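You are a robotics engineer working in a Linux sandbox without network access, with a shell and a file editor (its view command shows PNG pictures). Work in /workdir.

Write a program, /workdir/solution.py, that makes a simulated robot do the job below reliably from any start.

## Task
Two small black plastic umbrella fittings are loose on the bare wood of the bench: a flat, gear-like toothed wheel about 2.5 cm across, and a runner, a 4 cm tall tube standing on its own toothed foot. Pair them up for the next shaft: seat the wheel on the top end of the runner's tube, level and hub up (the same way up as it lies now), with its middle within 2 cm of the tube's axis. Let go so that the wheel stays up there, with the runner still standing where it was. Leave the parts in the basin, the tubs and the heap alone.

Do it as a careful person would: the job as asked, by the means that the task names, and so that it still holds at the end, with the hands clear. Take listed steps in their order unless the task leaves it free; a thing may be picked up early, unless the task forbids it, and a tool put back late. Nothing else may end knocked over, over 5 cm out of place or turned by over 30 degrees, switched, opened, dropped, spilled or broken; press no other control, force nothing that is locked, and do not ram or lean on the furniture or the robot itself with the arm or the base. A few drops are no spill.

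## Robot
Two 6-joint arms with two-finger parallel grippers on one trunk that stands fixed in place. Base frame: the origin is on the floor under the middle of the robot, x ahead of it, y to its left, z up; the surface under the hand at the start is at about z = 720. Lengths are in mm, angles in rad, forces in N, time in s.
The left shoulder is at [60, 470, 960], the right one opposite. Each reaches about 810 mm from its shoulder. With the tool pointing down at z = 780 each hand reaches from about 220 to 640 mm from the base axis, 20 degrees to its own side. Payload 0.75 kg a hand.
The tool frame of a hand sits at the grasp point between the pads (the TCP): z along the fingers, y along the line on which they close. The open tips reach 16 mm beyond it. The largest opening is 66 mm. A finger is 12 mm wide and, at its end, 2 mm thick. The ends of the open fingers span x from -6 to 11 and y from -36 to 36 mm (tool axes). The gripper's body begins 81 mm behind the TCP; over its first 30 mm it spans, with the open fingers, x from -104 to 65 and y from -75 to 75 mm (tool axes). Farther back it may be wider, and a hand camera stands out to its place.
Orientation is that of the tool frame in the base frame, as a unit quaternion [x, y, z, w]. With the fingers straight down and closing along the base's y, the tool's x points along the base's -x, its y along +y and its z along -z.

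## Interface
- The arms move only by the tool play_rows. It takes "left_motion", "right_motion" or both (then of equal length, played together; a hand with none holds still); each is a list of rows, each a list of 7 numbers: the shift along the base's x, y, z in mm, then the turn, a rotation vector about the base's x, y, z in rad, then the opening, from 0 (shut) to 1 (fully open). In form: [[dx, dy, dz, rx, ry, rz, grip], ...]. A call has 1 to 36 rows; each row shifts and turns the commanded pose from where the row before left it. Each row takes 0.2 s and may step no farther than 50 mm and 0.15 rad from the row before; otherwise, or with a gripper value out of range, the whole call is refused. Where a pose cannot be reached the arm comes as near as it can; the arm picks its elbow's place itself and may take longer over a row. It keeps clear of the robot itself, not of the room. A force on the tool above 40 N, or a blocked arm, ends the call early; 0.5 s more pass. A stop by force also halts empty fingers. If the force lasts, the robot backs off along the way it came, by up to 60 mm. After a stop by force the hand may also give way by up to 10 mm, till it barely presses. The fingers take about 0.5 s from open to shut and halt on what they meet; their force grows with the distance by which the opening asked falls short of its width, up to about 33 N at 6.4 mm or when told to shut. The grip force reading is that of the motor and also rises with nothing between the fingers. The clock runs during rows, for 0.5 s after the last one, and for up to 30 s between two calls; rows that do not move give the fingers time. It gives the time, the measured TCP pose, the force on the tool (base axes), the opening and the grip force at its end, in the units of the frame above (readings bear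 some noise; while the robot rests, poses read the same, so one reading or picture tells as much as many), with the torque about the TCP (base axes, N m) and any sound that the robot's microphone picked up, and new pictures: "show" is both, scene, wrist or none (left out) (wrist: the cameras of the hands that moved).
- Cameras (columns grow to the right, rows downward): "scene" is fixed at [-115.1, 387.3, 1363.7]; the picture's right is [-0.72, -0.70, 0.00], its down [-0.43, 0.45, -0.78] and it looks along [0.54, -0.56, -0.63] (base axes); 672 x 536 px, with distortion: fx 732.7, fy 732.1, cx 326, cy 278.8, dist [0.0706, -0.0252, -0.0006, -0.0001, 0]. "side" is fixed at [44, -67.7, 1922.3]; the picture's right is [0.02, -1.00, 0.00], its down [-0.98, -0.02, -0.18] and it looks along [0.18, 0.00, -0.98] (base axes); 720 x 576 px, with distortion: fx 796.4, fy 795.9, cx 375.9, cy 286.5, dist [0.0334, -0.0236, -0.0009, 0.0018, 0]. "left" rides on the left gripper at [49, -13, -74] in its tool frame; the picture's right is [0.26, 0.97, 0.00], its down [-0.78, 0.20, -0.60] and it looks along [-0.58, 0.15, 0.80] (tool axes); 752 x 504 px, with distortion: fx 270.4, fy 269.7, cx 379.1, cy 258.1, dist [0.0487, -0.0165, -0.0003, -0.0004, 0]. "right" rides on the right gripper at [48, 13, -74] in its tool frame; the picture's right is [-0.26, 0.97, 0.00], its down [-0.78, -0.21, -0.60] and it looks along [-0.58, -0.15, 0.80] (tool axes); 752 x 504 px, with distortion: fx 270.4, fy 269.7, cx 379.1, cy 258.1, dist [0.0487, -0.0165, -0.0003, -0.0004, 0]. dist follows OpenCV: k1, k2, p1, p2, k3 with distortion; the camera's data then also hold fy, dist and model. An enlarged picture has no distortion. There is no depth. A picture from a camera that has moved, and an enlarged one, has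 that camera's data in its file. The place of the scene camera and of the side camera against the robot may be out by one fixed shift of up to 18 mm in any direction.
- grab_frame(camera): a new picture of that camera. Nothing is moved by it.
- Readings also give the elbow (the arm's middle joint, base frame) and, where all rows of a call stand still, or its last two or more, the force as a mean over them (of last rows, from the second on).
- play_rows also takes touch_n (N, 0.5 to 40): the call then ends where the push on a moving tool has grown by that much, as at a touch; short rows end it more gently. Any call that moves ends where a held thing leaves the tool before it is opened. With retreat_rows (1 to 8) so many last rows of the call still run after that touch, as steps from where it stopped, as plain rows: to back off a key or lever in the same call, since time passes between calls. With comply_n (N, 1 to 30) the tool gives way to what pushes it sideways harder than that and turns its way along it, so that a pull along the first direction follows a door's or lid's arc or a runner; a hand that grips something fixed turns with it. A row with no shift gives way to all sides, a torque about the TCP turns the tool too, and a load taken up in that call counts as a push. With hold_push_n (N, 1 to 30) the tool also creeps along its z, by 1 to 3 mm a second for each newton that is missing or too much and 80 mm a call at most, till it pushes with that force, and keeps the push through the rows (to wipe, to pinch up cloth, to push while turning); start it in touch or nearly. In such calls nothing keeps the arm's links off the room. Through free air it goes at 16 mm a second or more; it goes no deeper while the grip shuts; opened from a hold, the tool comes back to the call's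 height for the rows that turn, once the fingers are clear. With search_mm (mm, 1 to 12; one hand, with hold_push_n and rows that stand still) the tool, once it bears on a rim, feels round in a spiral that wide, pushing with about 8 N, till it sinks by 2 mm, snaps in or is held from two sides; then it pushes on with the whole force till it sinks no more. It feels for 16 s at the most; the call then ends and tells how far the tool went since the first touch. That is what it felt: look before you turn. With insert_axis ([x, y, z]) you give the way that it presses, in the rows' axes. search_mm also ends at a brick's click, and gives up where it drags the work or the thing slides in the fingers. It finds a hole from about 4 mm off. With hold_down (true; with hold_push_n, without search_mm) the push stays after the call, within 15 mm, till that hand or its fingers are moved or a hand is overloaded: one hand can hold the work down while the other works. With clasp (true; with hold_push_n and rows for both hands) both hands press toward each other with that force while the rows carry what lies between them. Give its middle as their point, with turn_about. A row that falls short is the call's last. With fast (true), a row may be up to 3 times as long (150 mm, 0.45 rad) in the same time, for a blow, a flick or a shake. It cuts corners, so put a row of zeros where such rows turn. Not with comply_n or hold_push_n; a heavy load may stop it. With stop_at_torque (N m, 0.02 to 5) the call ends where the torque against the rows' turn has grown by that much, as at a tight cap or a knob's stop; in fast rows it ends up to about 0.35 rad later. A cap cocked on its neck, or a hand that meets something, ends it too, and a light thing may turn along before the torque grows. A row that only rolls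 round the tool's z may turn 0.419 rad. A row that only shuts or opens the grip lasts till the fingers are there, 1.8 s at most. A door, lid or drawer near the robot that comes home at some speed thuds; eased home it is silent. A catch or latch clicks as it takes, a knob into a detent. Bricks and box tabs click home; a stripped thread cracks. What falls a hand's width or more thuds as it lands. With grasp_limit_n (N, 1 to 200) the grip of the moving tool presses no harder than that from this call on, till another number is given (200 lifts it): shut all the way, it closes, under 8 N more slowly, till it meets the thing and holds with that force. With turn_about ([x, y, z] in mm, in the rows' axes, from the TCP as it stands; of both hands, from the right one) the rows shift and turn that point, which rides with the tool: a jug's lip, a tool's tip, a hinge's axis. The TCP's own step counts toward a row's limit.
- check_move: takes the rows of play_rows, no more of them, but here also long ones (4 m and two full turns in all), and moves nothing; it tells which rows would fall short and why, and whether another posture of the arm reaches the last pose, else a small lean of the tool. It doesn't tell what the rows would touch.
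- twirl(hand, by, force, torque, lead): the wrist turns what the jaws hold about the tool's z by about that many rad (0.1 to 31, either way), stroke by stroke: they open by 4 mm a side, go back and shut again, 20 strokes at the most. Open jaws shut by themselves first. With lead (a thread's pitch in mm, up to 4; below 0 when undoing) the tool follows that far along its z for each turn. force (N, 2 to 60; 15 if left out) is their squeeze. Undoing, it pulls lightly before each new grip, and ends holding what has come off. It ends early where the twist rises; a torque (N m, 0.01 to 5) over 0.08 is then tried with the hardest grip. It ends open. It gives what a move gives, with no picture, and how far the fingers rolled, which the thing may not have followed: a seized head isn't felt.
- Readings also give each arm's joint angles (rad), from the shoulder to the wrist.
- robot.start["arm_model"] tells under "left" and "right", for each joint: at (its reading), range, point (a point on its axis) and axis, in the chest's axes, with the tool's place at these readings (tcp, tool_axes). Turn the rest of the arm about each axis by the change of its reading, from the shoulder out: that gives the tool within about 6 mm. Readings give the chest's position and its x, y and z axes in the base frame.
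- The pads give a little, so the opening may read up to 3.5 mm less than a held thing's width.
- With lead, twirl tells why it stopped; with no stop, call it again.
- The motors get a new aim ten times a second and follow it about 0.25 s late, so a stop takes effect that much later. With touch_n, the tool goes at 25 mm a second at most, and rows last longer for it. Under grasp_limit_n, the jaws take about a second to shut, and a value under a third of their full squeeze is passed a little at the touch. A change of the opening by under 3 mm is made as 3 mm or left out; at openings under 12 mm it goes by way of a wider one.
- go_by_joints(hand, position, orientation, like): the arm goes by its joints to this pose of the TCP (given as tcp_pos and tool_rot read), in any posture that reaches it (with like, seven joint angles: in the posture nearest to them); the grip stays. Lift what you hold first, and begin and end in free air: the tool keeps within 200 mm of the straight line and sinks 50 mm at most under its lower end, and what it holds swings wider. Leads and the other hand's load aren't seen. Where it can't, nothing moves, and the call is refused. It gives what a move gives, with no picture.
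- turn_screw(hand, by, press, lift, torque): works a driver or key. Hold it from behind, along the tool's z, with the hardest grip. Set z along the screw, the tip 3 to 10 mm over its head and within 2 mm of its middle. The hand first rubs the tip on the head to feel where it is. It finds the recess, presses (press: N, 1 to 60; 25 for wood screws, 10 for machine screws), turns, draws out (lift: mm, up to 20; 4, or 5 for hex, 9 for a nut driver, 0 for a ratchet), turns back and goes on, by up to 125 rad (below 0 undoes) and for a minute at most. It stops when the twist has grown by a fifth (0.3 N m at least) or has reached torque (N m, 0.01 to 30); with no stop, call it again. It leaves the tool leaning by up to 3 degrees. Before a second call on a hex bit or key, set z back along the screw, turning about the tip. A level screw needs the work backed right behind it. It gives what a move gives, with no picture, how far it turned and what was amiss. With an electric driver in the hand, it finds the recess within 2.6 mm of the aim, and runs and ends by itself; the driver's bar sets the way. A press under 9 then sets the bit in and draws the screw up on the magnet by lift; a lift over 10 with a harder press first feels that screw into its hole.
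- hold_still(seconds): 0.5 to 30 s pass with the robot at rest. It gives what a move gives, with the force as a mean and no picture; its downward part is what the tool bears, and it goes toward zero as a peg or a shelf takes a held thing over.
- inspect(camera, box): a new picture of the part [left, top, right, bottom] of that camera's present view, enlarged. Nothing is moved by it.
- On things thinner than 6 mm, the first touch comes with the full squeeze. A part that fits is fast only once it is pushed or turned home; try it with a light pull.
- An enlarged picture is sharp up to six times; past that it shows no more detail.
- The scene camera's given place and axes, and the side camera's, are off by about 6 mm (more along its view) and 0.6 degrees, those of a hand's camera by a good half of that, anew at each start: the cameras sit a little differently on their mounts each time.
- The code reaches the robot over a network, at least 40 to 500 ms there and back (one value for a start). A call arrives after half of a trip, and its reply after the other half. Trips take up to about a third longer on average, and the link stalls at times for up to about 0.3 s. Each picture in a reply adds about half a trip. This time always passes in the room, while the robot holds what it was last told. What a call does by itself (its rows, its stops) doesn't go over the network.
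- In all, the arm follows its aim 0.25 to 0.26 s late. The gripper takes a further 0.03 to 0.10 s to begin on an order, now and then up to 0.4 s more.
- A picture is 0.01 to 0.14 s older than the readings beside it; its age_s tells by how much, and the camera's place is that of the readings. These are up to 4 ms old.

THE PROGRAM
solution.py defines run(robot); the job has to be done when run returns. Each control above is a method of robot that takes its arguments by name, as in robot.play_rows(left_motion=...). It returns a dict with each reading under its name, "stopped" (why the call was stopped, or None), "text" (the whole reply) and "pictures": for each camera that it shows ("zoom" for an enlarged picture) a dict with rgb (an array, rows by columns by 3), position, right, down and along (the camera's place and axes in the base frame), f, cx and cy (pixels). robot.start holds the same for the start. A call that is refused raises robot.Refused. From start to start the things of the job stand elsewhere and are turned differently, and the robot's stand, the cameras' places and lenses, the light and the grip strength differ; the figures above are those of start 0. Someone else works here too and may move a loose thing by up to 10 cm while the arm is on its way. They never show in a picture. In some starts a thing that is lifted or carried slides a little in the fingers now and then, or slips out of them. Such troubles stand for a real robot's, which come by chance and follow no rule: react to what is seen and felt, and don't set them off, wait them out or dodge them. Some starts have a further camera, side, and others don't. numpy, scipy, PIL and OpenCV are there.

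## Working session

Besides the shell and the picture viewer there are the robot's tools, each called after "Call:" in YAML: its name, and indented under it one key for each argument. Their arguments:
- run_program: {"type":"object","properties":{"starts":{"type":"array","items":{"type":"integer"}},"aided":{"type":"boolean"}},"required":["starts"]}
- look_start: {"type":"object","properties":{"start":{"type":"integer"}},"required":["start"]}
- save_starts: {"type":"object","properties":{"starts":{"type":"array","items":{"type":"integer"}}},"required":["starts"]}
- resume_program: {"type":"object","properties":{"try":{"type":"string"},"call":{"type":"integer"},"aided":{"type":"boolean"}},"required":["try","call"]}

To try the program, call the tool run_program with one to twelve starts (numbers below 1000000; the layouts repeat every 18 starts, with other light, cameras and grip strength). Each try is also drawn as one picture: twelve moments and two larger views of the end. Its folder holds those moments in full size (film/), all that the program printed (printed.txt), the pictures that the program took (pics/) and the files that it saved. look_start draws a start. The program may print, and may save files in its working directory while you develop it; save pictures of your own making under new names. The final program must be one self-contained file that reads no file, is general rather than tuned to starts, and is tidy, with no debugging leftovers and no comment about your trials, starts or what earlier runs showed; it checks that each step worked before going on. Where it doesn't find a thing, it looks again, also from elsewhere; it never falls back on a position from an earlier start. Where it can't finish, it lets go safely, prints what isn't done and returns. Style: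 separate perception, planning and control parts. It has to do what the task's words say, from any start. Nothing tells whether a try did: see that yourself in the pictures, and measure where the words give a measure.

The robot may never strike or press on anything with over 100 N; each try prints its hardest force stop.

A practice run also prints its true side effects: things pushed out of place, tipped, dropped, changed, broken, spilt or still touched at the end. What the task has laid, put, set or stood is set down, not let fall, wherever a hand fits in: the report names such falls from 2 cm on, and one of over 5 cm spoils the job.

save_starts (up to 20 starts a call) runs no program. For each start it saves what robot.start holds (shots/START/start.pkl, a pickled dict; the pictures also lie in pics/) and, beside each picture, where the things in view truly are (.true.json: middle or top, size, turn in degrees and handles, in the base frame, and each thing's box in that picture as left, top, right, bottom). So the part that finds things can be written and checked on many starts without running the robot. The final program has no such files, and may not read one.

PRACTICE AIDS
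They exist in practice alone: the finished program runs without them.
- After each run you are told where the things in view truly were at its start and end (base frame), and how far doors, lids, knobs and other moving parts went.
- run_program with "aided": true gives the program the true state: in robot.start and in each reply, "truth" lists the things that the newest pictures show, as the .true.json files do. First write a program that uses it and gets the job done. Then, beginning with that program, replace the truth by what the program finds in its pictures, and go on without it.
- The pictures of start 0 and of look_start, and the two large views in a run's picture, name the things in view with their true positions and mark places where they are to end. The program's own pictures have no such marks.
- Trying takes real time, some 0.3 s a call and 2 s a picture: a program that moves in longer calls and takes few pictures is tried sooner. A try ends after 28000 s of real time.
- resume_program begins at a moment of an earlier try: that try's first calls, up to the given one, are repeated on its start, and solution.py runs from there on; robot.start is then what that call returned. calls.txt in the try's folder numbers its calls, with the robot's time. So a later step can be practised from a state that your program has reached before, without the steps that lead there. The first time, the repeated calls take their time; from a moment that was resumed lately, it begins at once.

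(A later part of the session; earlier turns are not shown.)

```bash
cd /workdir; cat src/b_perception.py
```

```text
# ---------------------------------------------------------------------------
# Perception: cameras, models of the things, and fitting one to the other
# ---------------------------------------------------------------------------

FAIR_FIT, GOOD_FIT, SURE_FIT = 0.33, 0.40, 0.45
WIDE_SPREADS = (1.5, 0.8, 0.8, 0.5, 0.3, 0.2, 0.12)


class View:
    """A picture with the camera that took it."""

    def __init__(self, rgb, pose, focal, centre, radial=(0.0, 0.0)):
        self.rgb, self.pose = rgb, pose
        self.focal, self.centre, self.radial = np.array(focal, float), np.array(centre, float), radial
        self.size = np.array(rgb.shape[1::-1])
        self.hidden = np.zeros(rgb.shape[:2], np.uint8)
        self._gradients = {}

    @classmethod
    def of(cls, picture):
        axes = np.array([picture[name] for name in ("right", "down", "along")], float).T
        pose = Pose(picture["position"], Rotation.from_matrix(axes).as_matrix())
        focal = (picture["f"], picture.get("fy", picture["f"]))
        radial = (0.0, 0.0) if picture.get("dist") is None else tuple(picture["dist"][:2])
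        return cls(picture["rgb"], pose, focal, (picture["cx"], picture["cy"]), radial)

    def reduced(self, factor):
        resize = dict(dsize=None, fx=factor, fy=factor, interpolation=cv2.INTER_AREA)
        view = View(cv2.resize(self.rgb, **resize), self.pose, self.focal * factor,
                    (self.centre + 0.5) * factor - 0.5, self.radial)
        view.hidden = cv2.resize(self.hidden, **resize)
        return view

    def depth(self, points):
        return (np.asarray(points) - self.pose.position) @ self.pose.axis

    def scale(self, point):
        """Pixels per mm at a point."""
        return self.focal[0] / max(self.depth(point), 20.0)

    def _stretch(self, xy):
        r2 = np.minimum((xy ** 2).sum(-1, keepdims=True), 3.0)
        return 1 + self.radial[0] * r2 + self.radial[1] * r2 ** 2

    def project(self, points):
        local = (np.asarray(points) - self.pose.position) @ self.pose.rotation
        xy = local[..., :2] / np.maximum(local[..., 2:], 5.0)
        return self.centre + self.focal * xy * self._stretch(xy)

    def ray(self, pixel):
        xy = seen = (np.asarray(pixel, float) - self.centre) / self.focal
        for _ in range(6):
            xy = seen / self._stretch(xy)
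        return unit(self.pose.rotation @ np.append(xy, 1.0))

    def slide_to_level(self, point, z):
        """The point at height z that looks the same from here as the given one."""
        ray = point - self.pose.position
        return self.pose.position + ray * (z - self.pose.position[2]) / min(ray[2], -1.0)

    def sample(self, image, pixels):
        """An image's values at a 2-D array of pixels; zero outside it."""
        pixels = pixels.astype(np.float32)
        return cv2.remap(image, pixels[..., 0], pixels[..., 1], cv2.INTER_LINEAR)

    def shows(self, points):
        """Which points are inside the picture and not behind something known."""
        pixels = self.project(points)
        inside = np.all((pixels > 2) & (pixels < self.size - 3), axis=-1)
        column, row = np.moveaxis(np.clip(pixels, 0, self.size - 1).astype(int), -1, 0)
        return inside & (self.hidden[row, column] == 0)

    def silhouette(self, solids):
        """How much of each pixel the convex solids (given by their corners) cover."""
        mask = np.zeros(self.rgb.shape[:2], np.uint8)
        for corners in solids:
            hull = cv2.convexHull(np.round(self.project(corners) * 16).astype(np.int32))
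            cv2.fillConvexPoly(mask, hull, 255, cv2.LINE_AA, 4)
        return mask

    def hide(self, solids):
        """Mark what the solids cover, with a small margin, as not to be looked at."""
        size = 2 * int(np.ceil(0.6 * self.scale(solids[0][0]))) + 1
        self.hidden |= cv2.dilate(self.silhouette(solids), np.ones((size, size), np.uint8))

    def woodness(self):
        """High on the bright, warm wood and low on black plastic, even where that gleams."""
        red, blue = self.rgb[..., 0].astype(np.float32), self.rgb[..., 2].astype(np.float32)
        return np.maximum(red - blue, 0.0) + 0.25 * red

    def edge_strength(self, pixels, normals, offsets, blur):
        """The contrast across each normal, at the given offsets along it."""
        if blur not in self._gradients:
            tone = np.log(cv2.GaussianBlur(self.rgb[..., ::2].astype(np.float32), (0, 0), blur) + 20.0)
            slopes = [cv2.Sobel(tone, cv2.CV_32F, 1, 0), cv2.Sobel(tone, cv2.CV_32F, 0, 1)]
            self._gradients[blur] = np.dstack(slopes) * blur / 8
        slope = self.sample(self._gradients[blur], pixels[:, None] + normals[:, None] * offsets[:, None])
        nx, ny = normals[:, None, :1], normals[:, None, 1:]
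        across = np.linalg.norm(slope[..., :2] * nx + slope[..., 2:] * ny, axis=-1)
        along = np.linalg.norm(slope[..., :2] * ny - slope[..., 2:] * nx, axis=-1)
        return np.maximum(across - along - 0.005, 0.0)


class Fitting:
    """A bored body of revolution with eight grooved teeth; its origin is under its middle.

    body and tooth are profiles of (radius, height), from the bottom up.
    """

    PITCH = np.pi / 4
    SIGHT_STEPS = np.r_[0.4:6.0:0.4, 6.0:46.0:1.0]

    def __init__(self, name, bore, slot, body, tooth):
        self.name, self.bore, self.slot = name, bore, slot
        self.body, self.tooth = np.array(body, float), np.array(tooth, float)
        self.height, self.radius = self.body[-1, 1], self.tooth[:, 0].max()
        self.middle = UP * self.height / 2
        angles = full_circle(56)
        rims = [(ring(r, z, angles), ring(1.0, 0.0, angles + np.pi / 2))
                for r, z in (*self.body, (bore, 0.0), (bore, self.height))]
        points, directions = self._tooth_edges()
        spins = [turn(UP * angle) for angle in full_circle(8)]
        self._fixed_edges = stacked(rims + [(points @ spin.T, directions @ spin.T) for spin in spins])

    def _tooth_edges(self):
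        samples = []
        for r, z in self.tooth[1:]:
            flank = np.arcsin(self.slot / 2 / r)
            angles = flank + (self.PITCH - 2 * flank) * np.linspace(0.08, 0.92, 7)
            samples.append((ring(r, z, angles), ring(1.0, 0.0, angles + np.pi / 2)))
        for y in (-self.slot / 2, self.slot / 2):
            corners = np.array([(np.sqrt(r * r - y * y), y, z) for r, z in self.tooth])
            for k in range(len(corners) - 1):
                samples.append(line_samples(corners[k], corners[k + 1], 5 if k in (0, len(corners) - 2) else 2))
        return stacked(samples)

    def _contour_edges(self, eye):
        """The lines along which the round body turns away from the eye."""
        samples = []
        for (r0, z0), (r1, z1) in zip(self.body, self.body[1:]):
            cosine = (r0 + (r1 - r0) / (z1 - z0) * (eye[2] - z0)) / (np.hypot(eye[0], eye[1]) + 1e-6)
            if abs(cosine) < 1:
                angles = np.arctan2(eye[1], eye[0]) + np.array([-1, 1]) * np.arccos(cosine)
                for start, end in zip(ring(r0, z0, angles), ring(r1, z1, angles)):
                    samples.append(line_samples(start, end, int(np.ceil(1.2 * (z1 - z0)))))
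        return samples

    def _contains(self, points, margin=0.15):
        x, y, z = np.moveaxis(points, -1, 0)
        r = np.hypot(x, y)
        off_slot = r * np.abs(np.sin((np.arctan2(y, x) + self.PITCH / 2) % self.PITCH - self.PITCH / 2))
        body = np.interp(z, self.body[:, 1], self.body[:, 0])
        tooth = np.minimum(*(np.interp(z + dz, self.tooth[:, 1], self.tooth[:, 0], left=0, right=0)
                             for dz in (-margin, margin)))
        reach = np.where(off_slot > self.slot / 2 + margin, np.maximum(body, tooth), body)
        return (z > margin) & (z < self.height - margin) & (r > self.bore + margin) & (r < reach - margin)

    def edges(self, eye):
        """Points on the edges that can be seen from the eye, and the edges' directions."""
        points, directions = stacked([self._fixed_edges] + self._contour_edges(eye))
        sight_lines = points[:, None] + unit(eye - points)[:, None] * self.SIGHT_STEPS[:, None]
        seen = ~self._contains(sight_lines).any(axis=1)
        return points[seen], directions[seen]

    def spins(self, count):
        return np.linspace(0.0, self.PITCH, count, endpoint=False)

    def solids(self, pose):
        angles = full_circle(20)
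        pieces = [*zip(self.body, self.body[1:]), ((0.96 * self.radius, self.tooth[0, 1]),
                                                   (0.96 * self.radius, self.tooth[-2, 1]))]
        return [pose.apply(np.vstack([ring(*lower, angles), ring(*upper, angles)])) for lower, upper in pieces]

    def footprint(self, pose):
        """The point under its middle, as low as its lowest point."""
        return np.r_[pose.apply(self.middle)[:2], np.vstack(self.solids(pose))[:, 2].min()]

    def resting(self, rotation):
        """Its pose when it lies on the origin, so rotated."""
        return Pose(-self.footprint(Pose((0, 0, 0), rotation)), rotation)


WHEEL = Fitting(
    "wheel", bore=4.5, slot=3.0,
    body=[(6.2, 0.0), (7.0, 0.95), (7.0, 13.05)],
    tooth=[(7.0, 0.5), (11.5, 0.85), (12.0, 3.2), (9.1, 3.35), (9.1, 5.4), (12.1, 5.5), (11.7, 8.1), (7.0, 8.55)])
RUNNER = Fitting(
    "runner", bore=4.48, slot=3.03,
    body=[(6.2, 0.0), (6.96, 0.95), (6.96, 26.95), (5.52, 30.65), (5.52, 38.75), (6.96, 41.05), (6.56, 42.85)],
    tooth=[(6.96, 0.5), (11.13, 0.85), (11.33, 3.7), (8.8, 4.1), (8.8, 6.0), (11.43, 6.1), (11.08, 8.65), (6.96, 9.2)])


class Pair:
    """The wheel seated on the runner, as far as its outline goes."""

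    SEAT = Pose(UP * RUNNER.height)
    middle = UP * (RUNNER.height + WHEEL.height) / 2

    def solids(self, pose):
        return RUNNER.solids(pose) + WHEEL.solids(pose @ self.SEAT)


PAIR = Pair()


class Fingers:
    """The two wedge-shaped fingers at some opening, in the tool's frame."""

    middle = np.array([3.1, 0.0, 16.0])
    HALF_TIP = 4.8

    def __init__(self, opening):
        self.opening = opening

    def section(self, side, back):
        """A finger's corners this far behind its end: inner rear, inner front, outer front, outer rear."""
        rear = self.middle[0] - self.HALF_TIP - 0.385 * back
        front = self.middle[0] + self.HALF_TIP + 0.194 * back
        inner = side * (self.opening / 2 + 0.111 * back)
        outer = side * (self.opening / 2 + min(1.73 + 0.463 * back, 30.0))
        z = self.middle[2] - back
        return np.array([(rear, inner, z), (front, inner, z), (front, outer, z), (rear, outer, z)])

    def edges(self, eye):
        samples = []
        for side in (-1, 1):
            end, base = self.section(side, 0.0), self.section(side, 18.0)
            samples += [line_samples(a, b, 30) for a, b in ((end[0], end[1]), (end[0], base[0]), (end[2], base[2]))]
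        return stacked(samples)

    def solids(self, pose):
        return [pose.apply(np.vstack([self.section(side, 0.0), self.section(side, 55.0)])) for side in (-1, 1)]


@dataclass
class Fit:
    """A model's pose in a view, and how well its edges lie on the picture's (0 to 1)."""
    pose: Pose
    quality: float


def ranked(fits):
    return sorted(fits, key=lambda fit: -fit.quality)


def best_fit(fits):
    return ranked(fits)[0]


def spun(pose, angle):
    return pose @ Pose((0, 0, 0), turn(UP * angle))


def placed_edges(view, model, pose):
    points, directions = model.edges(pose.inverse().apply(view.pose.position))
    shown = view.shows(pose.apply(points))
    return points[shown], directions[shown]


def match_edges(view, points, directions, spread):
    """Look for the picture's edge beside each model point, within about spread mm.

    Gives the points' pixels, the normals there, how many mm along the normal
    the edge lies, and a weight from 0 to 1.
    """
    scale = view.scale(points.mean(axis=0))
    pixels = view.project(points)
    tangents = (view.project(points + 0.2 * directions) - pixels) / (0.2 * scale)
    normals = unit(tangents[:, ::-1] * (1, -1))
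    width = max(spread * scale, 1.2)
    offsets = np.linspace(-2.5, 2.5, 21) * width
    strength = view.edge_strength(pixels, normals, offsets, 1.2 if width < 5 else 2.4)
    votes = strength ** 2 * np.exp(-0.5 * (offsets / width) ** 2)
    shifts = votes @ offsets / (votes.sum(axis=1) + 1e-9)
    peak = np.sqrt(votes.max(axis=1))
    length = np.minimum(np.linalg.norm(tangents, axis=1), 1.0)
    return pixels, normals, shifts / scale, length * peak / (peak + 0.04) / (1 + (shifts / width) ** 2)


def edge_support(view, edges, pose, spread):
    points, directions = edges
    return match_edges(view, pose.apply(points), directions @ pose.rotation.T, spread)[3].mean()


def fit_edges(view, model, guess, lean_doubt, spreads=(0.8, 0.5, 0.3, 0.2, 0.12)):
    """Move a model until its edges lie on the picture's; its axis is held to the guess within lean_doubt."""
    pose = guess
    for spread in spreads:
        points, directions = placed_edges(view, model, pose)
        if len(points) < 60:
            return Fit(guess, 0.0)
        for _ in range(5):
            placed, middle = pose.apply(points), pose.apply(model.middle)
            pixels, normals, shifts, weights = match_edges(view, placed, directions @ pose.rotation.T, spread)
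            by_shift = np.stack([((view.project(placed + 0.05 * e) - pixels) * normals).sum(axis=1)
                                 for e in np.eye(3)], axis=1) / (0.05 * view.scale(middle))
            jacobian = np.c_[by_shift, np.cross(placed - middle, by_shift)]
            weighted = jacobian * weights[:, None] / (4 * spread) ** 2
            normal = weighted.T @ jacobian + np.diag([1e-3] * 3 + [1.0] * 3)
            pull = weighted.T @ shifts
            normal[3:, 3:] += (np.eye(3) - np.outer(pose.axis, pose.axis)) / lean_doubt ** 2
            pull[3:] += np.cross(pose.axis, guess.axis) / lean_doubt ** 2
            step = 1.4 * np.linalg.solve(normal, pull)
            pose = pose.turned(turn(step[3:]), model.middle).shifted(step[:3])
    return Fit(pose, float(weights.mean()))


def best_spin(view, fitting, pose):
    """The pose, turned about its own axis so that the teeth match the picture."""
    def support(option):
        edges = placed_edges(view, fitting, option)
        return edge_support(view, edges, option, 0.4) if len(edges[0]) else 0.0

    return max((spun(pose, spin) for spin in fitting.spins(9)), key=support)


def best_shifts(view, model, pose, reach, count):
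    """The few poses, shifted across the line of sight by up to reach, that edges support best."""
    edges = placed_edges(view, model, pose)
    if not len(edges[0]):
        return [pose]
    across, steps = view.pose.rotation[:, :2], np.arange(-reach, reach + 0.1, 1.5)
    options = [pose.shifted(across @ (a, b)) for a in steps for b in steps]
    return sorted(options, key=lambda option: -edge_support(view, edges, option, 0.8))[:count]


def match_outline(view, fitting, guess, reach, depth_factors):
    """Slide a fitting's dark outline over the wood around a guess; the quality is the correlation."""
    middle = guess.apply(fitting.middle)
    small = view.reduced(min(1.0, 2.0 / view.scale(middle)))
    wood, valid = small.woodness(), (small.hidden == 0).astype(np.float32)
    best = Fit(guess, 0.0)
    for factor in depth_factors:
        centre = small.pose.position + (middle - small.pose.position) * factor
        pixel, scale = small.project(centre), small.scale(centre)
        side = 2 * int(45 * scale)
        stencil = View(np.zeros((side, side, 3), np.uint8), small.pose, small.focal,
                       small.centre + side // 2 - pixel, small.radial)
        outline = stencil.silhouette(fitting.solids(guess.shifted(centre - middle)))
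        size = 2 * int(np.ceil(4 * scale)) + 1
        window = cv2.dilate(outline, cv2.getStructuringElement(cv2.MORPH_ELLIPSE, (size, size))) > 0
        window, bright = window.astype(np.float32), 1 - outline.astype(np.float32) / 255
        span = int(reach * scale)
        grid = np.arange(side + 2 * span) - span - side // 2
        patch = pixel + np.stack(np.meshgrid(grid, grid), axis=-1)
        tone, seen = small.sample(wood, patch), small.sample(valid, patch)

        def mean(image, template):
            return cv2.matchTemplate(image * seen, template * window, cv2.TM_CCORR) / area

        area = cv2.matchTemplate(seen, window, cv2.TM_CCORR) + 1e-3
        m_tone, m_bright = mean(tone, 1.0), mean(1.0, bright)
        variance = (mean(tone ** 2, 1.0) - m_tone ** 2 + 25.0) * (mean(1.0, bright ** 2) - m_bright ** 2 + 0.005)
        score = (mean(tone, bright) - m_tone * m_bright) / np.sqrt(np.maximum(variance, 1e-3))
        score *= np.minimum(area / (0.6 * window.sum()), 1.0)
        _, quality, _, corner = cv2.minMaxLoc(score)
        if quality > best.quality:
            ray = small.ray(pixel + np.array(corner) - span)
            found = small.pose.position + ray * small.depth(centre) / (ray @ small.pose.axis)
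            best = Fit(guess.shifted(found - middle), quality)
    return best


def find_outline(view, model, guess, reach):
    """The rough pose of a dark thing on the wood within reach of a guess, or None."""
    rough = match_outline(view, model, guess, reach, (0.8, 0.87, 0.93, 1.0, 1.07, 1.15, 1.25))
    if rough.quality < 0.4:
        return None
    return match_outline(view, model, rough.pose, 4.0, (0.95, 0.975, 1.0, 1.025, 1.05)).pose


def find_fitting(view, fitting, guess, reach, lean_doubt):
    """Fit a fitting that lies on the wood within reach of a guess, at any spin."""
    rough = find_outline(view, fitting, guess, reach)
    if rough is None:
        return Fit(guess, 0.0)
    return fit_edges(view, fitting, best_spin(view, fitting, rough), lean_doubt)


def confirmed(view, fitting, fit, lean_doubt):
    """The fit, or None if it is poor or the other fitting fits the same place better."""
    if fit.quality < FAIR_FIT:
        return None
    rival = fit_edges(view, RUNNER if fitting is WHEEL else WHEEL, fit.pose, lean_doubt, WIDE_SPREADS)
    return fit if fit.quality > rival.quality else None


def identify(view, fitting, guess, reach, lean_doubt):
    return confirmed(view, fitting, find_fitting(view, fitting, guess, reach, lean_doubt), lean_doubt)


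def track_fitting(view, fitting, guess):
    """Fit a fitting that may have slid or tipped a little from a guess, on any background."""
    fit = fit_edges(view, fitting, guess, 0.1)
    if fit.quality < SURE_FIT:
        starts = [best_spin(view, fitting, pose) for pose in best_shifts(view, fitting, guess, 9.0, 6)]
        fit = best_fit([fit] + [fit_edges(view, fitting, start, 0.3, WIDE_SPREADS) for start in starts])
    return fit


def find_fallen_wheel(view, place, reach):
    """Fit a wheel that lies within reach of a place, whichever way up; edges and outline must both match."""
    rotations = [np.eye(3), turn((np.pi, 0.0, 0.0))]
    for tip, count in ((0.5, 7), (np.pi / 2, 20), (np.pi - 0.6, 8)):
        rotations += [turn(axis) for axis in ring(tip, 0.0, full_circle(count))]
    outlines = [match_outline(view, WHEEL, WHEEL.resting(rotation).shifted(place), reach, (1.0,))
                for rotation in rotations]
    fits = [fit_edges(view, WHEEL, spun(rough.pose, spin), 0.15, (0.8, 0.5, 0.3))
            for rough in ranked(outlines)[:16] if rough.quality > 0.55 for spin in WHEEL.spins(3)]
    for fit in ranked(fit_edges(view, WHEEL, fit.pose, 0.5) for fit in ranked(fits)[:6]):
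        if fit.quality * match_outline(view, WHEEL, fit.pose, 1.0, (1.0,)).quality > 0.295:
            return fit
    return Fit(Pose(place), 0.0)


def settling(axis):
    """The small rotation that makes a thing lie flat or stand on edge, unless it clearly leans."""
    excess = (lean(axis) + np.pi / 4) % (np.pi / 2) - np.pi / 4
    return turn(unit(np.cross(axis, UP)) * excess) if abs(excess) < 0.17 else np.eye(3)


def is_seated(view, guess, reach, lean_doubt):
    """Whether the wheel rests level and hub up on the runner, which stands within reach of a guess."""
    rough = find_outline(view, PAIR, guess, reach)
    if rough is None:
        return False
    wheel = track_fitting(view, WHEEL, best_spin(view, WHEEL, rough @ PAIR.SEAT))
    view.hide(WHEEL.solids(wheel.pose))
    runner = fit_edges(view, RUNNER, best_spin(view, RUNNER, rough), lean_doubt, WIDE_SPREADS)
    seat = runner.pose @ PAIR.SEAT
    offset = seat.inverse() @ wheel.pose
    aside = np.linalg.norm(np.cross(offset.position, unit(seat.inverse().apply(view.pose.position))))
    return (min(wheel.quality, runner.quality) > FAIR_FIT and lean(offset.axis) < 0.12
            and aside < 6.0 and np.linalg.norm(offset.position) < 35.0)


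class BenchMap:
    """A view of the bench, laid flat: 1 on bare wood, less on anything else."""

    CELL = 2.0

    def __init__(self, view, z):
        xs, ys = (np.arange(low - 40, high + 40, self.CELL) for low, high in WORK_AREA)
        self.points = np.stack(np.meshgrid(xs, ys, [z], indexing="ij"), axis=-1)[:, :, 0]
        self.seen = view.shows(self.points)
        wood = view.sample(view.woodness(), view.project(self.points))
        self.wood = wood / (np.percentile(wood[self.seen], 80) + 1.0) if self.seen.any() else wood

    def _mean(self, image, inner, outer):
        grid = np.arange(-np.ceil(outer / self.CELL), np.ceil(outer / self.CELL) + 1) * self.CELL
        radius = np.hypot(*np.meshgrid(grid, grid))
        kernel = ((radius >= inner) & (radius <= outer)).astype(np.float32)
        return cv2.filter2D(image.astype(np.float32), -1, kernel / kernel.sum(), borderType=cv2.BORDER_CONSTANT)

    def dark_spots(self, count):
        """Places where something black of the fittings' size lies with bare wood around it."""
        around = self._mean(self.wood * self.seen, 16, 28) / np.maximum(self._mean(self.seen, 16, 28), 0.5)
        contrast = np.where(self.seen, np.minimum(around, 1.0) - self._mean(self.wood, 0, 9), 0.0).astype(np.float32)
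        peaks = (contrast == cv2.dilate(contrast, np.ones((11, 11), np.uint8))) & (contrast > 0.2) & (around > 0.4)
        return self.points[peaks][np.argsort(-contrast[peaks])[:count]]

    def bare_places(self, radius):
        """Places with nothing but wood within the radius."""
        return self.points[self._mean((self.wood > 0.5) & self.seen, 0, radius) > 0.998]


def likely_places(view, fitting, depth_factors):
    """Places on the bench where the view seems to show this fitting, the likeliest first."""
    fits = []
    for spot in BenchMap(view, BENCH_Z + 5).dark_spots(14):
        fit = match_outline(view, fitting, Pose((spot[0], spot[1], BENCH_Z)), 12.0, depth_factors)
        if fit.quality > 0.55:
            fits.append(fit)
    places = []
    for fit in ranked(fits):
        place = view.slide_to_level(fit.pose.position, BENCH_Z)
        if all(np.linalg.norm(place - other) > 10 for other in places):
            places.append(place)
    return places


def clutter_around(view, fitting, pose):
    """Offsets from a fitting's footprint to the spots of the bench close by that aren't bare wood."""
    offsets = np.vstack([ring(radius, 0.0, full_circle(72)) for radius in np.arange(15.0, 31.0, 1.5)])
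    spots = fitting.footprint(pose) + offsets
    pixels = view.project(spots)[None]
    wood = view.sample(cv2.blur(view.woodness(), (3, 3)), pixels)[0]
    own = view.sample(cv2.dilate(view.silhouette(fitting.solids(pose)), np.ones((9, 9), np.uint8)), pixels)[0]
    return offsets[view.shows(spots) & (own == 0) & (wood < 0.45 * np.percentile(wood, 70))] + UP * 2.0


@dataclass
class Bench:
    """What was last seen: the wheel's pose, the runner's place, and spots near the wheel that aren't bare."""
    wheel: Pose = None
    runner: np.ndarray = None
    clutter: np.ndarray = None
```

```bash
cd /workdir; cat src/b2_cameras.py src/c_planning.py
```

```text
class Camera:
    """A fixed camera."""

    DEPTH_FACTORS = (1.0,)
    LEAN_DOUBT = 0.01
    PLACE_DOUBT = 30.0

    def __init__(self, robot, name):
        self.robot, self.name = robot, name
        self.whole = View.of(robot.start["pictures"][name])

    def _view(self, picture):
        return View.of(picture)

    def _grounded(self, view, fitting, pose):
        """The pose of a seen fitting, given that it rests on the bench."""
        rest = fitting.resting(settling(pose.axis) @ pose.rotation)
        middle = view.slide_to_level(pose.apply(fitting.middle), BENCH_Z + rest.apply(fitting.middle)[2])
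        return rest.shifted((middle[0], middle[1], BENCH_Z))

    def frame(self):
        return self._view(self.robot.grab_frame(camera=self.name)["pictures"][self.name])

    def close_up(self, solids, margin):
        """An enlarged view of the solids and a margin around them."""
        corners, size = np.vstack(solids), self.whole.size
        pixels = self.whole.project(corners)
        low, high = pixels.min(axis=0), pixels.max(axis=0)
        wanted = high - low + 2.4 * margin * self.whole.scale(corners.mean(axis=0))
        extent = np.floor(size * np.clip((wanted / size).max(), 0.17, 0.99))
        corner = np.clip(np.round((low + high - extent) / 2), 0, size - extent - 1)
        box = [int(value) for value in (*corner, *(corner + extent))]
        return self._view(self.robot.inspect(camera=self.name, box=box)["pictures"]["zoom"])

    def spot_runner(self, bench):
        """Search the whole picture and note where the runner stands; tells whether it was found."""
        for place in likely_places(self.frame(), RUNNER, self.DEPTH_FACTORS)[:4]:
            view = self.close_up(RUNNER.solids(Pose(place)), 22.0)
            fit = identify(view, RUNNER, Pose(place), 15.0, self.LEAN_DOUBT)
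            if fit is not None:
                bench.runner = self._grounded(view, RUNNER, fit.pose).position
                return True
        return False

    def spot_wheel(self, bench):
        """The same for the wheel, which may have fallen any way up, and against the runner."""
        for place in likely_places(self.frame(), WHEEL, self.DEPTH_FACTORS)[:4]:
            view = self.close_up(RUNNER.solids(Pose(place)), 25.0)
            runner = find_fitting(view, RUNNER, Pose(place), 35.0, self.LEAN_DOUBT)
            if runner.quality > GOOD_FIT:
                view.hide(RUNNER.solids(runner.pose))
                bench.runner = self._grounded(view, RUNNER, runner.pose).position
            fit = find_fitting(view, WHEEL, Pose(place), 15.0, self.LEAN_DOUBT)
            if fit.quality < SURE_FIT:
                fit = best_fit([fit, find_fallen_wheel(view, place, 25.0)])
            if confirmed(view, WHEEL, fit, self.LEAN_DOUBT):
                bench.wheel = self._grounded(view, WHEEL, fit.pose)
                bench.clutter = WHEEL.footprint(bench.wheel) + clutter_around(view, WHEEL, fit.pose)
                return True
        return False

    def sees_wheel_seated(self, runner):
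        view = self.close_up(PAIR.solids(runner), self.PLACE_DOUBT)
        return is_seated(view, runner, self.PLACE_DOUBT, self.LEAN_DOUBT)


class HandCamera(Camera):
    """A camera on a hand. It also tells how the hand truly leans, against things that rest on the bench."""

    DEPTH_FACTORS = (0.8, 0.9, 1.0, 1.12, 1.25)
    LEAN_DOUBT = 0.06
    PLACE_DOUBT = 12.0

    def __init__(self, robot, arm):
        super().__init__(robot, arm.side)
        self.arm = arm
        self.mount = arm.reading.inverse() @ self.whole.pose
        self.correction = np.eye(3)
        self.calibrated = False
        self.grip = None

    @property
    def tool(self):
        """The tool's pose, as well as it is known."""
        return Pose(self.arm.reading.position, self.correction @ self.arm.reading.rotation)

    def _view(self, picture):
        view = View.of(picture)
        view.pose = self.tool @ self.mount
        return view

    def _grounded(self, view, fitting, pose):
        """Correct the hand's lean so that a seen fitting rests as it must; gives the fitting's pose then."""
        local = self.mount @ view.pose.inverse() @ pose
        self.correction = settling((self.tool @ local).axis) @ self.correction
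        return self.tool @ local

    def _masked(self, view):
        view.hide(Fingers(self.arm.width).solids(self.tool))
        if self.grip is not None:
            view.hide(WHEEL.solids(self.tool @ self.grip))
        return view

    def _aimed(self, solids, margin):
        self.whole.pose = self.tool @ self.mount
        return super().close_up(solids, margin)

    def frame(self):
        return self._masked(super().frame())

    def close_up(self, solids, margin):
        return self._masked(self._aimed(solids, margin))

    def calibrate(self):
        """Find where the camera truly sits against the empty fingers."""
        fingers = Fingers(self.arm.width)
        tips = [self.tool.apply(fingers.section(side, back)) for side in (-1, 1) for back in (0.0, 18.0)]
        view = self._aimed(tips, 8.0)
        fit = best_fit(fit_edges(view, fingers, guess, 0.01, WIDE_SPREADS)
                       for guess in best_shifts(view, fingers, self.tool, 9.0, 4))
        if fit.quality > FAIR_FIT:
            self.mount, self.calibrated = fit.pose.inverse() @ view.pose, True

    def sight(self, fitting, guess):
        """The pose of a fitting that rests on the bench near a guess, or None."""
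        doubt = self.LEAN_DOUBT
        view = self.close_up(fitting.solids(guess), 10.0)
        fit = fit_edges(view, fitting, guess, doubt, WIDE_SPREADS)
        if fit.quality < SURE_FIT:
            fit = confirmed(view, fitting, best_fit([fit, find_fitting(view, fitting, guess, 10.0, doubt)]), doubt)
        if fit is None:
            view = self.close_up(fitting.solids(guess), 40.0)
            fit = identify(view, fitting, guess, 40.0, doubt)
        return None if fit is None else self._grounded(view, fitting, fit.pose)

    def sight_held(self):
        """Follow the wheel in the fingers; tells whether it is still there."""
        guess = self.tool @ self.grip
        view = self._aimed(WHEEL.solids(guess), 10.0)
        view.hide(Fingers(self.arm.width).solids(self.tool))
        fit = track_fitting(view, WHEEL, guess)
        if fit.quality > FAIR_FIT:
            self.grip = self.tool.inverse() @ fit.pose
        return fit.quality > FAIR_FIT


# ---------------------------------------------------------------------------
# Planning: which hand, how it leans, and the ways between
# ---------------------------------------------------------------------------

APPROACH_OPENING = 36.0
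HOVER_HEIGHT = 70.0
SEAT_HOVER_HEIGHT = 25.0
PLATFORM_FRONT, PLATFORM_TOP = 175.0, 850.0
SEATING_TILTS = np.radians([6, 12, 18, 24, 30, 36, 42])
TILTS = np.r_[np.radians([-40, -30, -15]), SEATING_TILTS, np.radians(50)]
SWIVELS = np.radians(np.arange(-150, 151, 15))
REGRASP_COST = 9.0
ON_EDGE = np.pi / 2
# How far a wheel may be tipped when it is laid down, and what that costs in further grasps. One that
# has fallen hub down is turned back in two steps, standing on its edge in between.
LAYING_TIPS = ((0.0, 0.0), (0.3, 2.0), (-0.3, 2.0), (ON_EDGE, 25.0), (-ON_EDGE, 25.0), (np.pi, 60.0))


@dataclass
class Stance:
    """A pose of one hand's tool, and how awkward it is."""
    side: str
    tool: Pose
    cost: float


class Linkage:
    """The joints of one arm."""

    JOINTS = [0, 1, 3, 4, 5, 6]

    def __init__(self, start, side):
        model = start["arm_model"][side]
        chest = Pose(start["chest position"], np.transpose(start["chest axes"]))
        self.side = side
        self.angles = np.array(model["at"])[self.JOINTS]
        self.points = chest.apply(model["point"])[self.JOINTS]
        self.axes = unit(np.array(model["axis"])[self.JOINTS] @ chest.rotation.T)
        self.tcp = chest.apply(model["tcp"])
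        self.shoulder, elbow, wrist = self.points[[1, 2, 4]]
        self.lengths = np.linalg.norm([elbow - self.shoulder, wrist - elbow, self.tcp - wrist], axis=1)

    def jacobian(self, readings):
        """The tool's shift and turn for each radian of each joint."""
        moved, points, axes = Pose((0, 0, 0)), [], []
        for point, axis, angle in zip(self.points, self.axes, np.array(readings)[self.JOINTS] - self.angles):
            points.append(moved.apply(point))
            axes.append(moved.rotation @ axis)
            moved = moved @ Pose((0, 0, 0)).turned(turn(axis * angle), point)
        return np.c_[np.cross(axes, moved.apply(self.tcp) - points), axes].T

    def bearing(self, point):
        return np.arctan2(point[1] - self.shoulder[1], point[0] - self.shoulder[0])

    def swivel(self, tool):
        """How far the tool's heading is turned from the arm's own direction."""
        heading = np.arctan2(-tool.rotation[0, 1], tool.rotation[1, 1])
        return wrapped(heading - self.bearing(tool.position))

    def strain(self, tool):
        """The cost of a stretched or folded arm and of a straight or twisted wrist."""
        upper, fore, hand = self.lengths
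        wrist = tool.position - hand * tool.axis
        span = np.linalg.norm(wrist - self.shoulder)
        if not 180 < span < 0.96 * (upper + fore):
            return np.inf
        slope, bearing = np.arcsin((wrist - self.shoulder)[2] / span), self.bearing(wrist)
        rise = slope + np.arccos((upper ** 2 + span ** 2 - fore ** 2) / (2 * upper * span))
        elbow = self.shoulder + ring(upper * np.cos(rise), upper * np.sin(rise), [bearing])[0]
        bend = np.arccos(unit(wrist - elbow) @ tool.axis)
        return (shortfall(rise, 0.5, 0.19, 0.12) + shortfall(bend, 0.65, 0.3, 0.15)
                + shortfall(-bend, -1.8, -2.05, 0.15) + (self.swivel(tool) / 1.4) ** 2)


def shortfall(value, wanted, least, scale):
    """A cost that begins where a value falls below what is wanted, and is endless below the least."""
    return np.inf if value < least else (max(wanted - value, 0.0) / scale) ** 2


def tool_rotation(heading, tilt):
    """Fingers down, then tipped forward along the heading so that the camera comes underneath."""
    return turn(UP * heading) @ turn((0, np.pi - tilt, 0))


def nominal_grip(tilt):
    """The wheel's pose in the tool's frame, with its rim between the fingertips and level at this tilt."""
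    rotation = tool_rotation(0.0, tilt).T
    return Pose(Fingers.middle - UP * 5.0 - rotation @ (UP * 4.3), rotation)


def level_tilt(grip):
    """The tilt of the tool at which a held wheel is level and hub up."""
    return float(np.arctan2(-grip.axis[0], -grip.axis[2]))


def grasp(wheel, rotation):
    """The pose of a tool, so rotated, that has the wheel's rim as deep in its fingers as the bench allows."""
    tool = Pose(wheel.apply(UP * 4.3) - rotation @ (Fingers.middle - UP * 5.0), rotation)
    tips = tool.apply(Fingers(0.0).section(1, 0.0))
    return tool.shifted(UP * max(WHEEL.footprint(wheel)[2] - tips[:, 2].min(), 0.0))


def hand_boxes():
    """Boxes in the tool's frame that hold the hand and its camera's line of sight."""
    fingers = Fingers(APPROACH_OPENING)
    solids = [np.vstack([fingers.section(side, back), fingers.section(side, back + 6)])
              for side in (-1, 1) for back in range(0, 66, 6)]
    solids += [(centre - 6, centre + 6) for centre in np.linspace((10, 0, 3), (45, 0, -65), 8)]
    solids += [((-40, -75, -111), (35, 75, -81)), ((-35, -55, -81), (30, 55, -50)), ((33, -30, -95), (64, 30, -74)),
               ((-110, -35, -140), (-35, 35, -98)), ((-45, -45, -200), (45, 45, -111))]
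    return np.array([(np.min(solid, axis=0), np.max(solid, axis=0)) for solid in solids], float)


HAND_BOXES = hand_boxes()
HAND_CORNERS = np.array([corner for box in HAND_BOXES[-5:] for corner in itertools.product(*box.T)])


def hand_distances(tool, points):
    local = tool.inverse().apply(points)[:, None]
    outside = np.maximum(np.maximum(HAND_BOXES[:, 0] - local, local - HAND_BOXES[:, 1]), 0.0)
    return np.linalg.norm(outside, axis=-1).min(axis=1)


def runner_clearance(tool, runner):
    heights, radii = (5.0, 14.0, 22.0, 30.0, 38.0), (11.5, 7.5, 7.5, 7.5, 8.0)
    return (hand_distances(tool, runner + np.outer(heights, UP)) - radii).min()


def platform_clearance(tool):
    """The room between the hand and the platform that the arms stand on."""
    x, _, z = tool.apply(HAND_CORNERS).T
    return np.hypot(np.maximum(x - PLATFORM_FRONT, 0.0), np.maximum(z - PLATFORM_TOP, 0.0)).min()


def backed_off(tool, height):
    """A pose on the way in: straight above at first, and farther up also drawn back, to see well."""
    return tool.shifted(UP * height - tool.axis * (1, 1, 0) * max(height - SEAT_HOVER_HEIGHT, 0.0))


def stance_cost(linkage, tool, hover, runner=None, clutter=()):
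    """The cost of coming down to a pose from a height, past the runner and any points of clutter."""
    cost = max(linkage.strain(tool), linkage.strain(backed_off(tool, hover)))
    if cost == np.inf:
        return cost
    way = [backed_off(tool, height) for height in np.linspace(0.0, hover, 4)]
    cost += shortfall(min(map(platform_clearance, way)), 40.0, 12.0, 10.0)
    cost += shortfall(tool.apply(HAND_CORNERS)[:, 2].min() - BENCH_Z, 30.0, 5.0, 10.0)
    if runner is not None:
        cost += shortfall(min(runner_clearance(pose, runner) for pose in way), 28.0, 2.0, 8.0)
    if len(clutter):
        cost += shortfall(hand_distances(tool, clutter).min(), 8.0, 0.0, 2.0)
    return cost


def stances(linkage, hold, place, hover, runner=None):
    """The workable ways to bring a level frame, which the tool holds at a pose, to a place."""
    swivel = linkage.swivel(Pose(place) @ hold.inverse())
    tools = [Pose(place, turn(UP * (wanted - swivel))) @ hold.inverse() for wanted in SWIVELS]
    options = [Stance(linkage.side, tool, stance_cost(linkage, tool, hover, runner)) for tool in tools]
    return [stance for stance in options if stance.cost < np.inf]


def seating_stances(linkage, grip, runner):
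    """The ways to seat a held wheel. The camera sees best under it with the hand tipped a little."""
    tilt = level_tilt(grip)
    if not 0.0 < tilt < TILTS.max() + 0.05:
        return []
    return [Stance(stance.side, stance.tool, stance.cost + ((tilt - 0.33) / 0.22) ** 2)
            for stance in stances(linkage, grip, runner + UP * RUNNER.height, SEAT_HOVER_HEIGHT)]


def laying_stances(linkage, grip, place, runner):
    """The ways to lay a held wheel on the bench, tipped about the line on which the fingers close."""
    closing = unit(grip.rotation[1] * (1, 1, 0))
    options = []
    for tip, price in LAYING_TIPS:
        wanted = wrapped(level_tilt(grip) - tip)
        tilt = np.clip(wanted, TILTS.min(), TILTS.max())
        if abs(wanted - tilt) > 0.12:
            continue
        hold = grip @ WHEEL.resting(turn(closing * (tip + wanted - tilt))).inverse()
        for stance in stances(linkage, hold, place, HOVER_HEIGHT, runner):
            stance.cost += price + 20.0 * abs(wanted - tilt)
            if abs(tip) == ON_EDGE:
                swing = turn(stance.tool.rotation[:, 1] * (tilt + np.sign(tip) * 0.66))
                stance.cost += stance_cost(linkage, stance.tool.turned(swing, Fingers.middle), HOVER_HEIGHT, runner)
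            options.append(stance)
    return [stance for stance in options if stance.cost < np.inf]


def least_cost(options):
    return min([stance.cost for stance in options] + [100.0])


def cheapest(priced):
    return min(priced, key=lambda pair: pair[0])[1] if priced else None


def plan_way(linkage, start, goal):
    """Poses that lead from one hovering pose to another, high enough to clear the platform."""
    def heading(pose):
        return linkage.bearing(pose.position) + linkage.swivel(pose)

    swing = heading(goal) - heading(start)
    unswung = Pose(goal.position, turn(-UP * swing) @ goal.rotation)
    straight = [start] + start.way_to(unswung, 25.0, 0.06, abs(swing) / 0.09)
    straight = [Pose(pose.position, turn(UP * swing * share) @ pose.rotation)
                for pose, share in zip(straight, np.linspace(0.0, 1.0, len(straight)))]
    room = min(platform_clearance(start), platform_clearance(goal), 25.0) - 2.0
    for floor in min(start.position[2], goal.position[2]) + np.arange(0.0, 120.0, 20.0):
        way = [pose.shifted(UP * max(floor - pose.position[2], 0.0)) for pose in straight]
        if min(map(platform_clearance, way)) >= room:
            break
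    return way + [goal]


def way_cost(linkage, start, goal):
    way = plan_way(linkage, start, goal)
    return 0.02 * len(way) + 0.5 * min(max(map(linkage.strain, way)), 12.0)


def plan_grasp(linkages, bench):
    """The best stance to take the wheel in, counting what it costs to go on with that grip."""
    @functools.lru_cache(maxsize=None)
    def onward_cost(linkage, degrees):
        grip = nominal_grip(np.radians(degrees))
        place = np.array([400.0, 200.0 * SIDES[linkage.side], BENCH_Z])
        return min(least_cost(seating_stances(linkage, grip, bench.runner)),
                   least_cost(laying_stances(linkage, grip, place, None)) + REGRASP_COST)

    priced = []
    for linkage, tilt, swivel in itertools.product(linkages, TILTS, SWIVELS):
        rotation = tool_rotation(linkage.bearing(bench.wheel.position) + swivel, tilt)
        if abs(rotation[:, 1] @ bench.wheel.axis) < 0.14:
            tool = grasp(bench.wheel, rotation)
            cost = stance_cost(linkage, tool, HOVER_HEIGHT, bench.runner, bench.clutter)
            if cost < np.inf:
                degrees = round(np.degrees(level_tilt(tool.inverse() @ bench.wheel)))
                priced.append((cost + onward_cost(linkage, degrees), Stance(linkage.side, tool, cost)))
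    return cheapest(priced)


def plan_seating(linkage, grip, runner, start):
    """The best stance to seat the held wheel in, coming from a start pose."""
    return cheapest([(stance.cost + way_cost(linkage, start, backed_off(stance.tool, SEAT_HOVER_HEIGHT)), stance)
                     for stance in seating_stances(linkage, grip, runner)])


def plan_laying(linkage, grip, linkages, runner, places, start):
    """The best stance to lay the held wheel on one of the places, from where some hand can seat it."""
    seater, seating_grip = min(itertools.product(linkages, map(nominal_grip, SEATING_TILTS)),
                               key=lambda pair: least_cost(seating_stances(*pair, runner)))
    priced = []
    for place in places:
        onward = least_cost(stances(seater, seating_grip, place, HOVER_HEIGHT, runner))
        priced += [(stance.cost + onward, stance) for stance in laying_stances(linkage, grip, place, runner)]
    return cheapest([(cost + way_cost(linkage, start, backed_off(stance.tool, HOVER_HEIGHT)), stance)
                     for cost, stance in sorted(priced, key=lambda pair: pair[0])[:20]])
```

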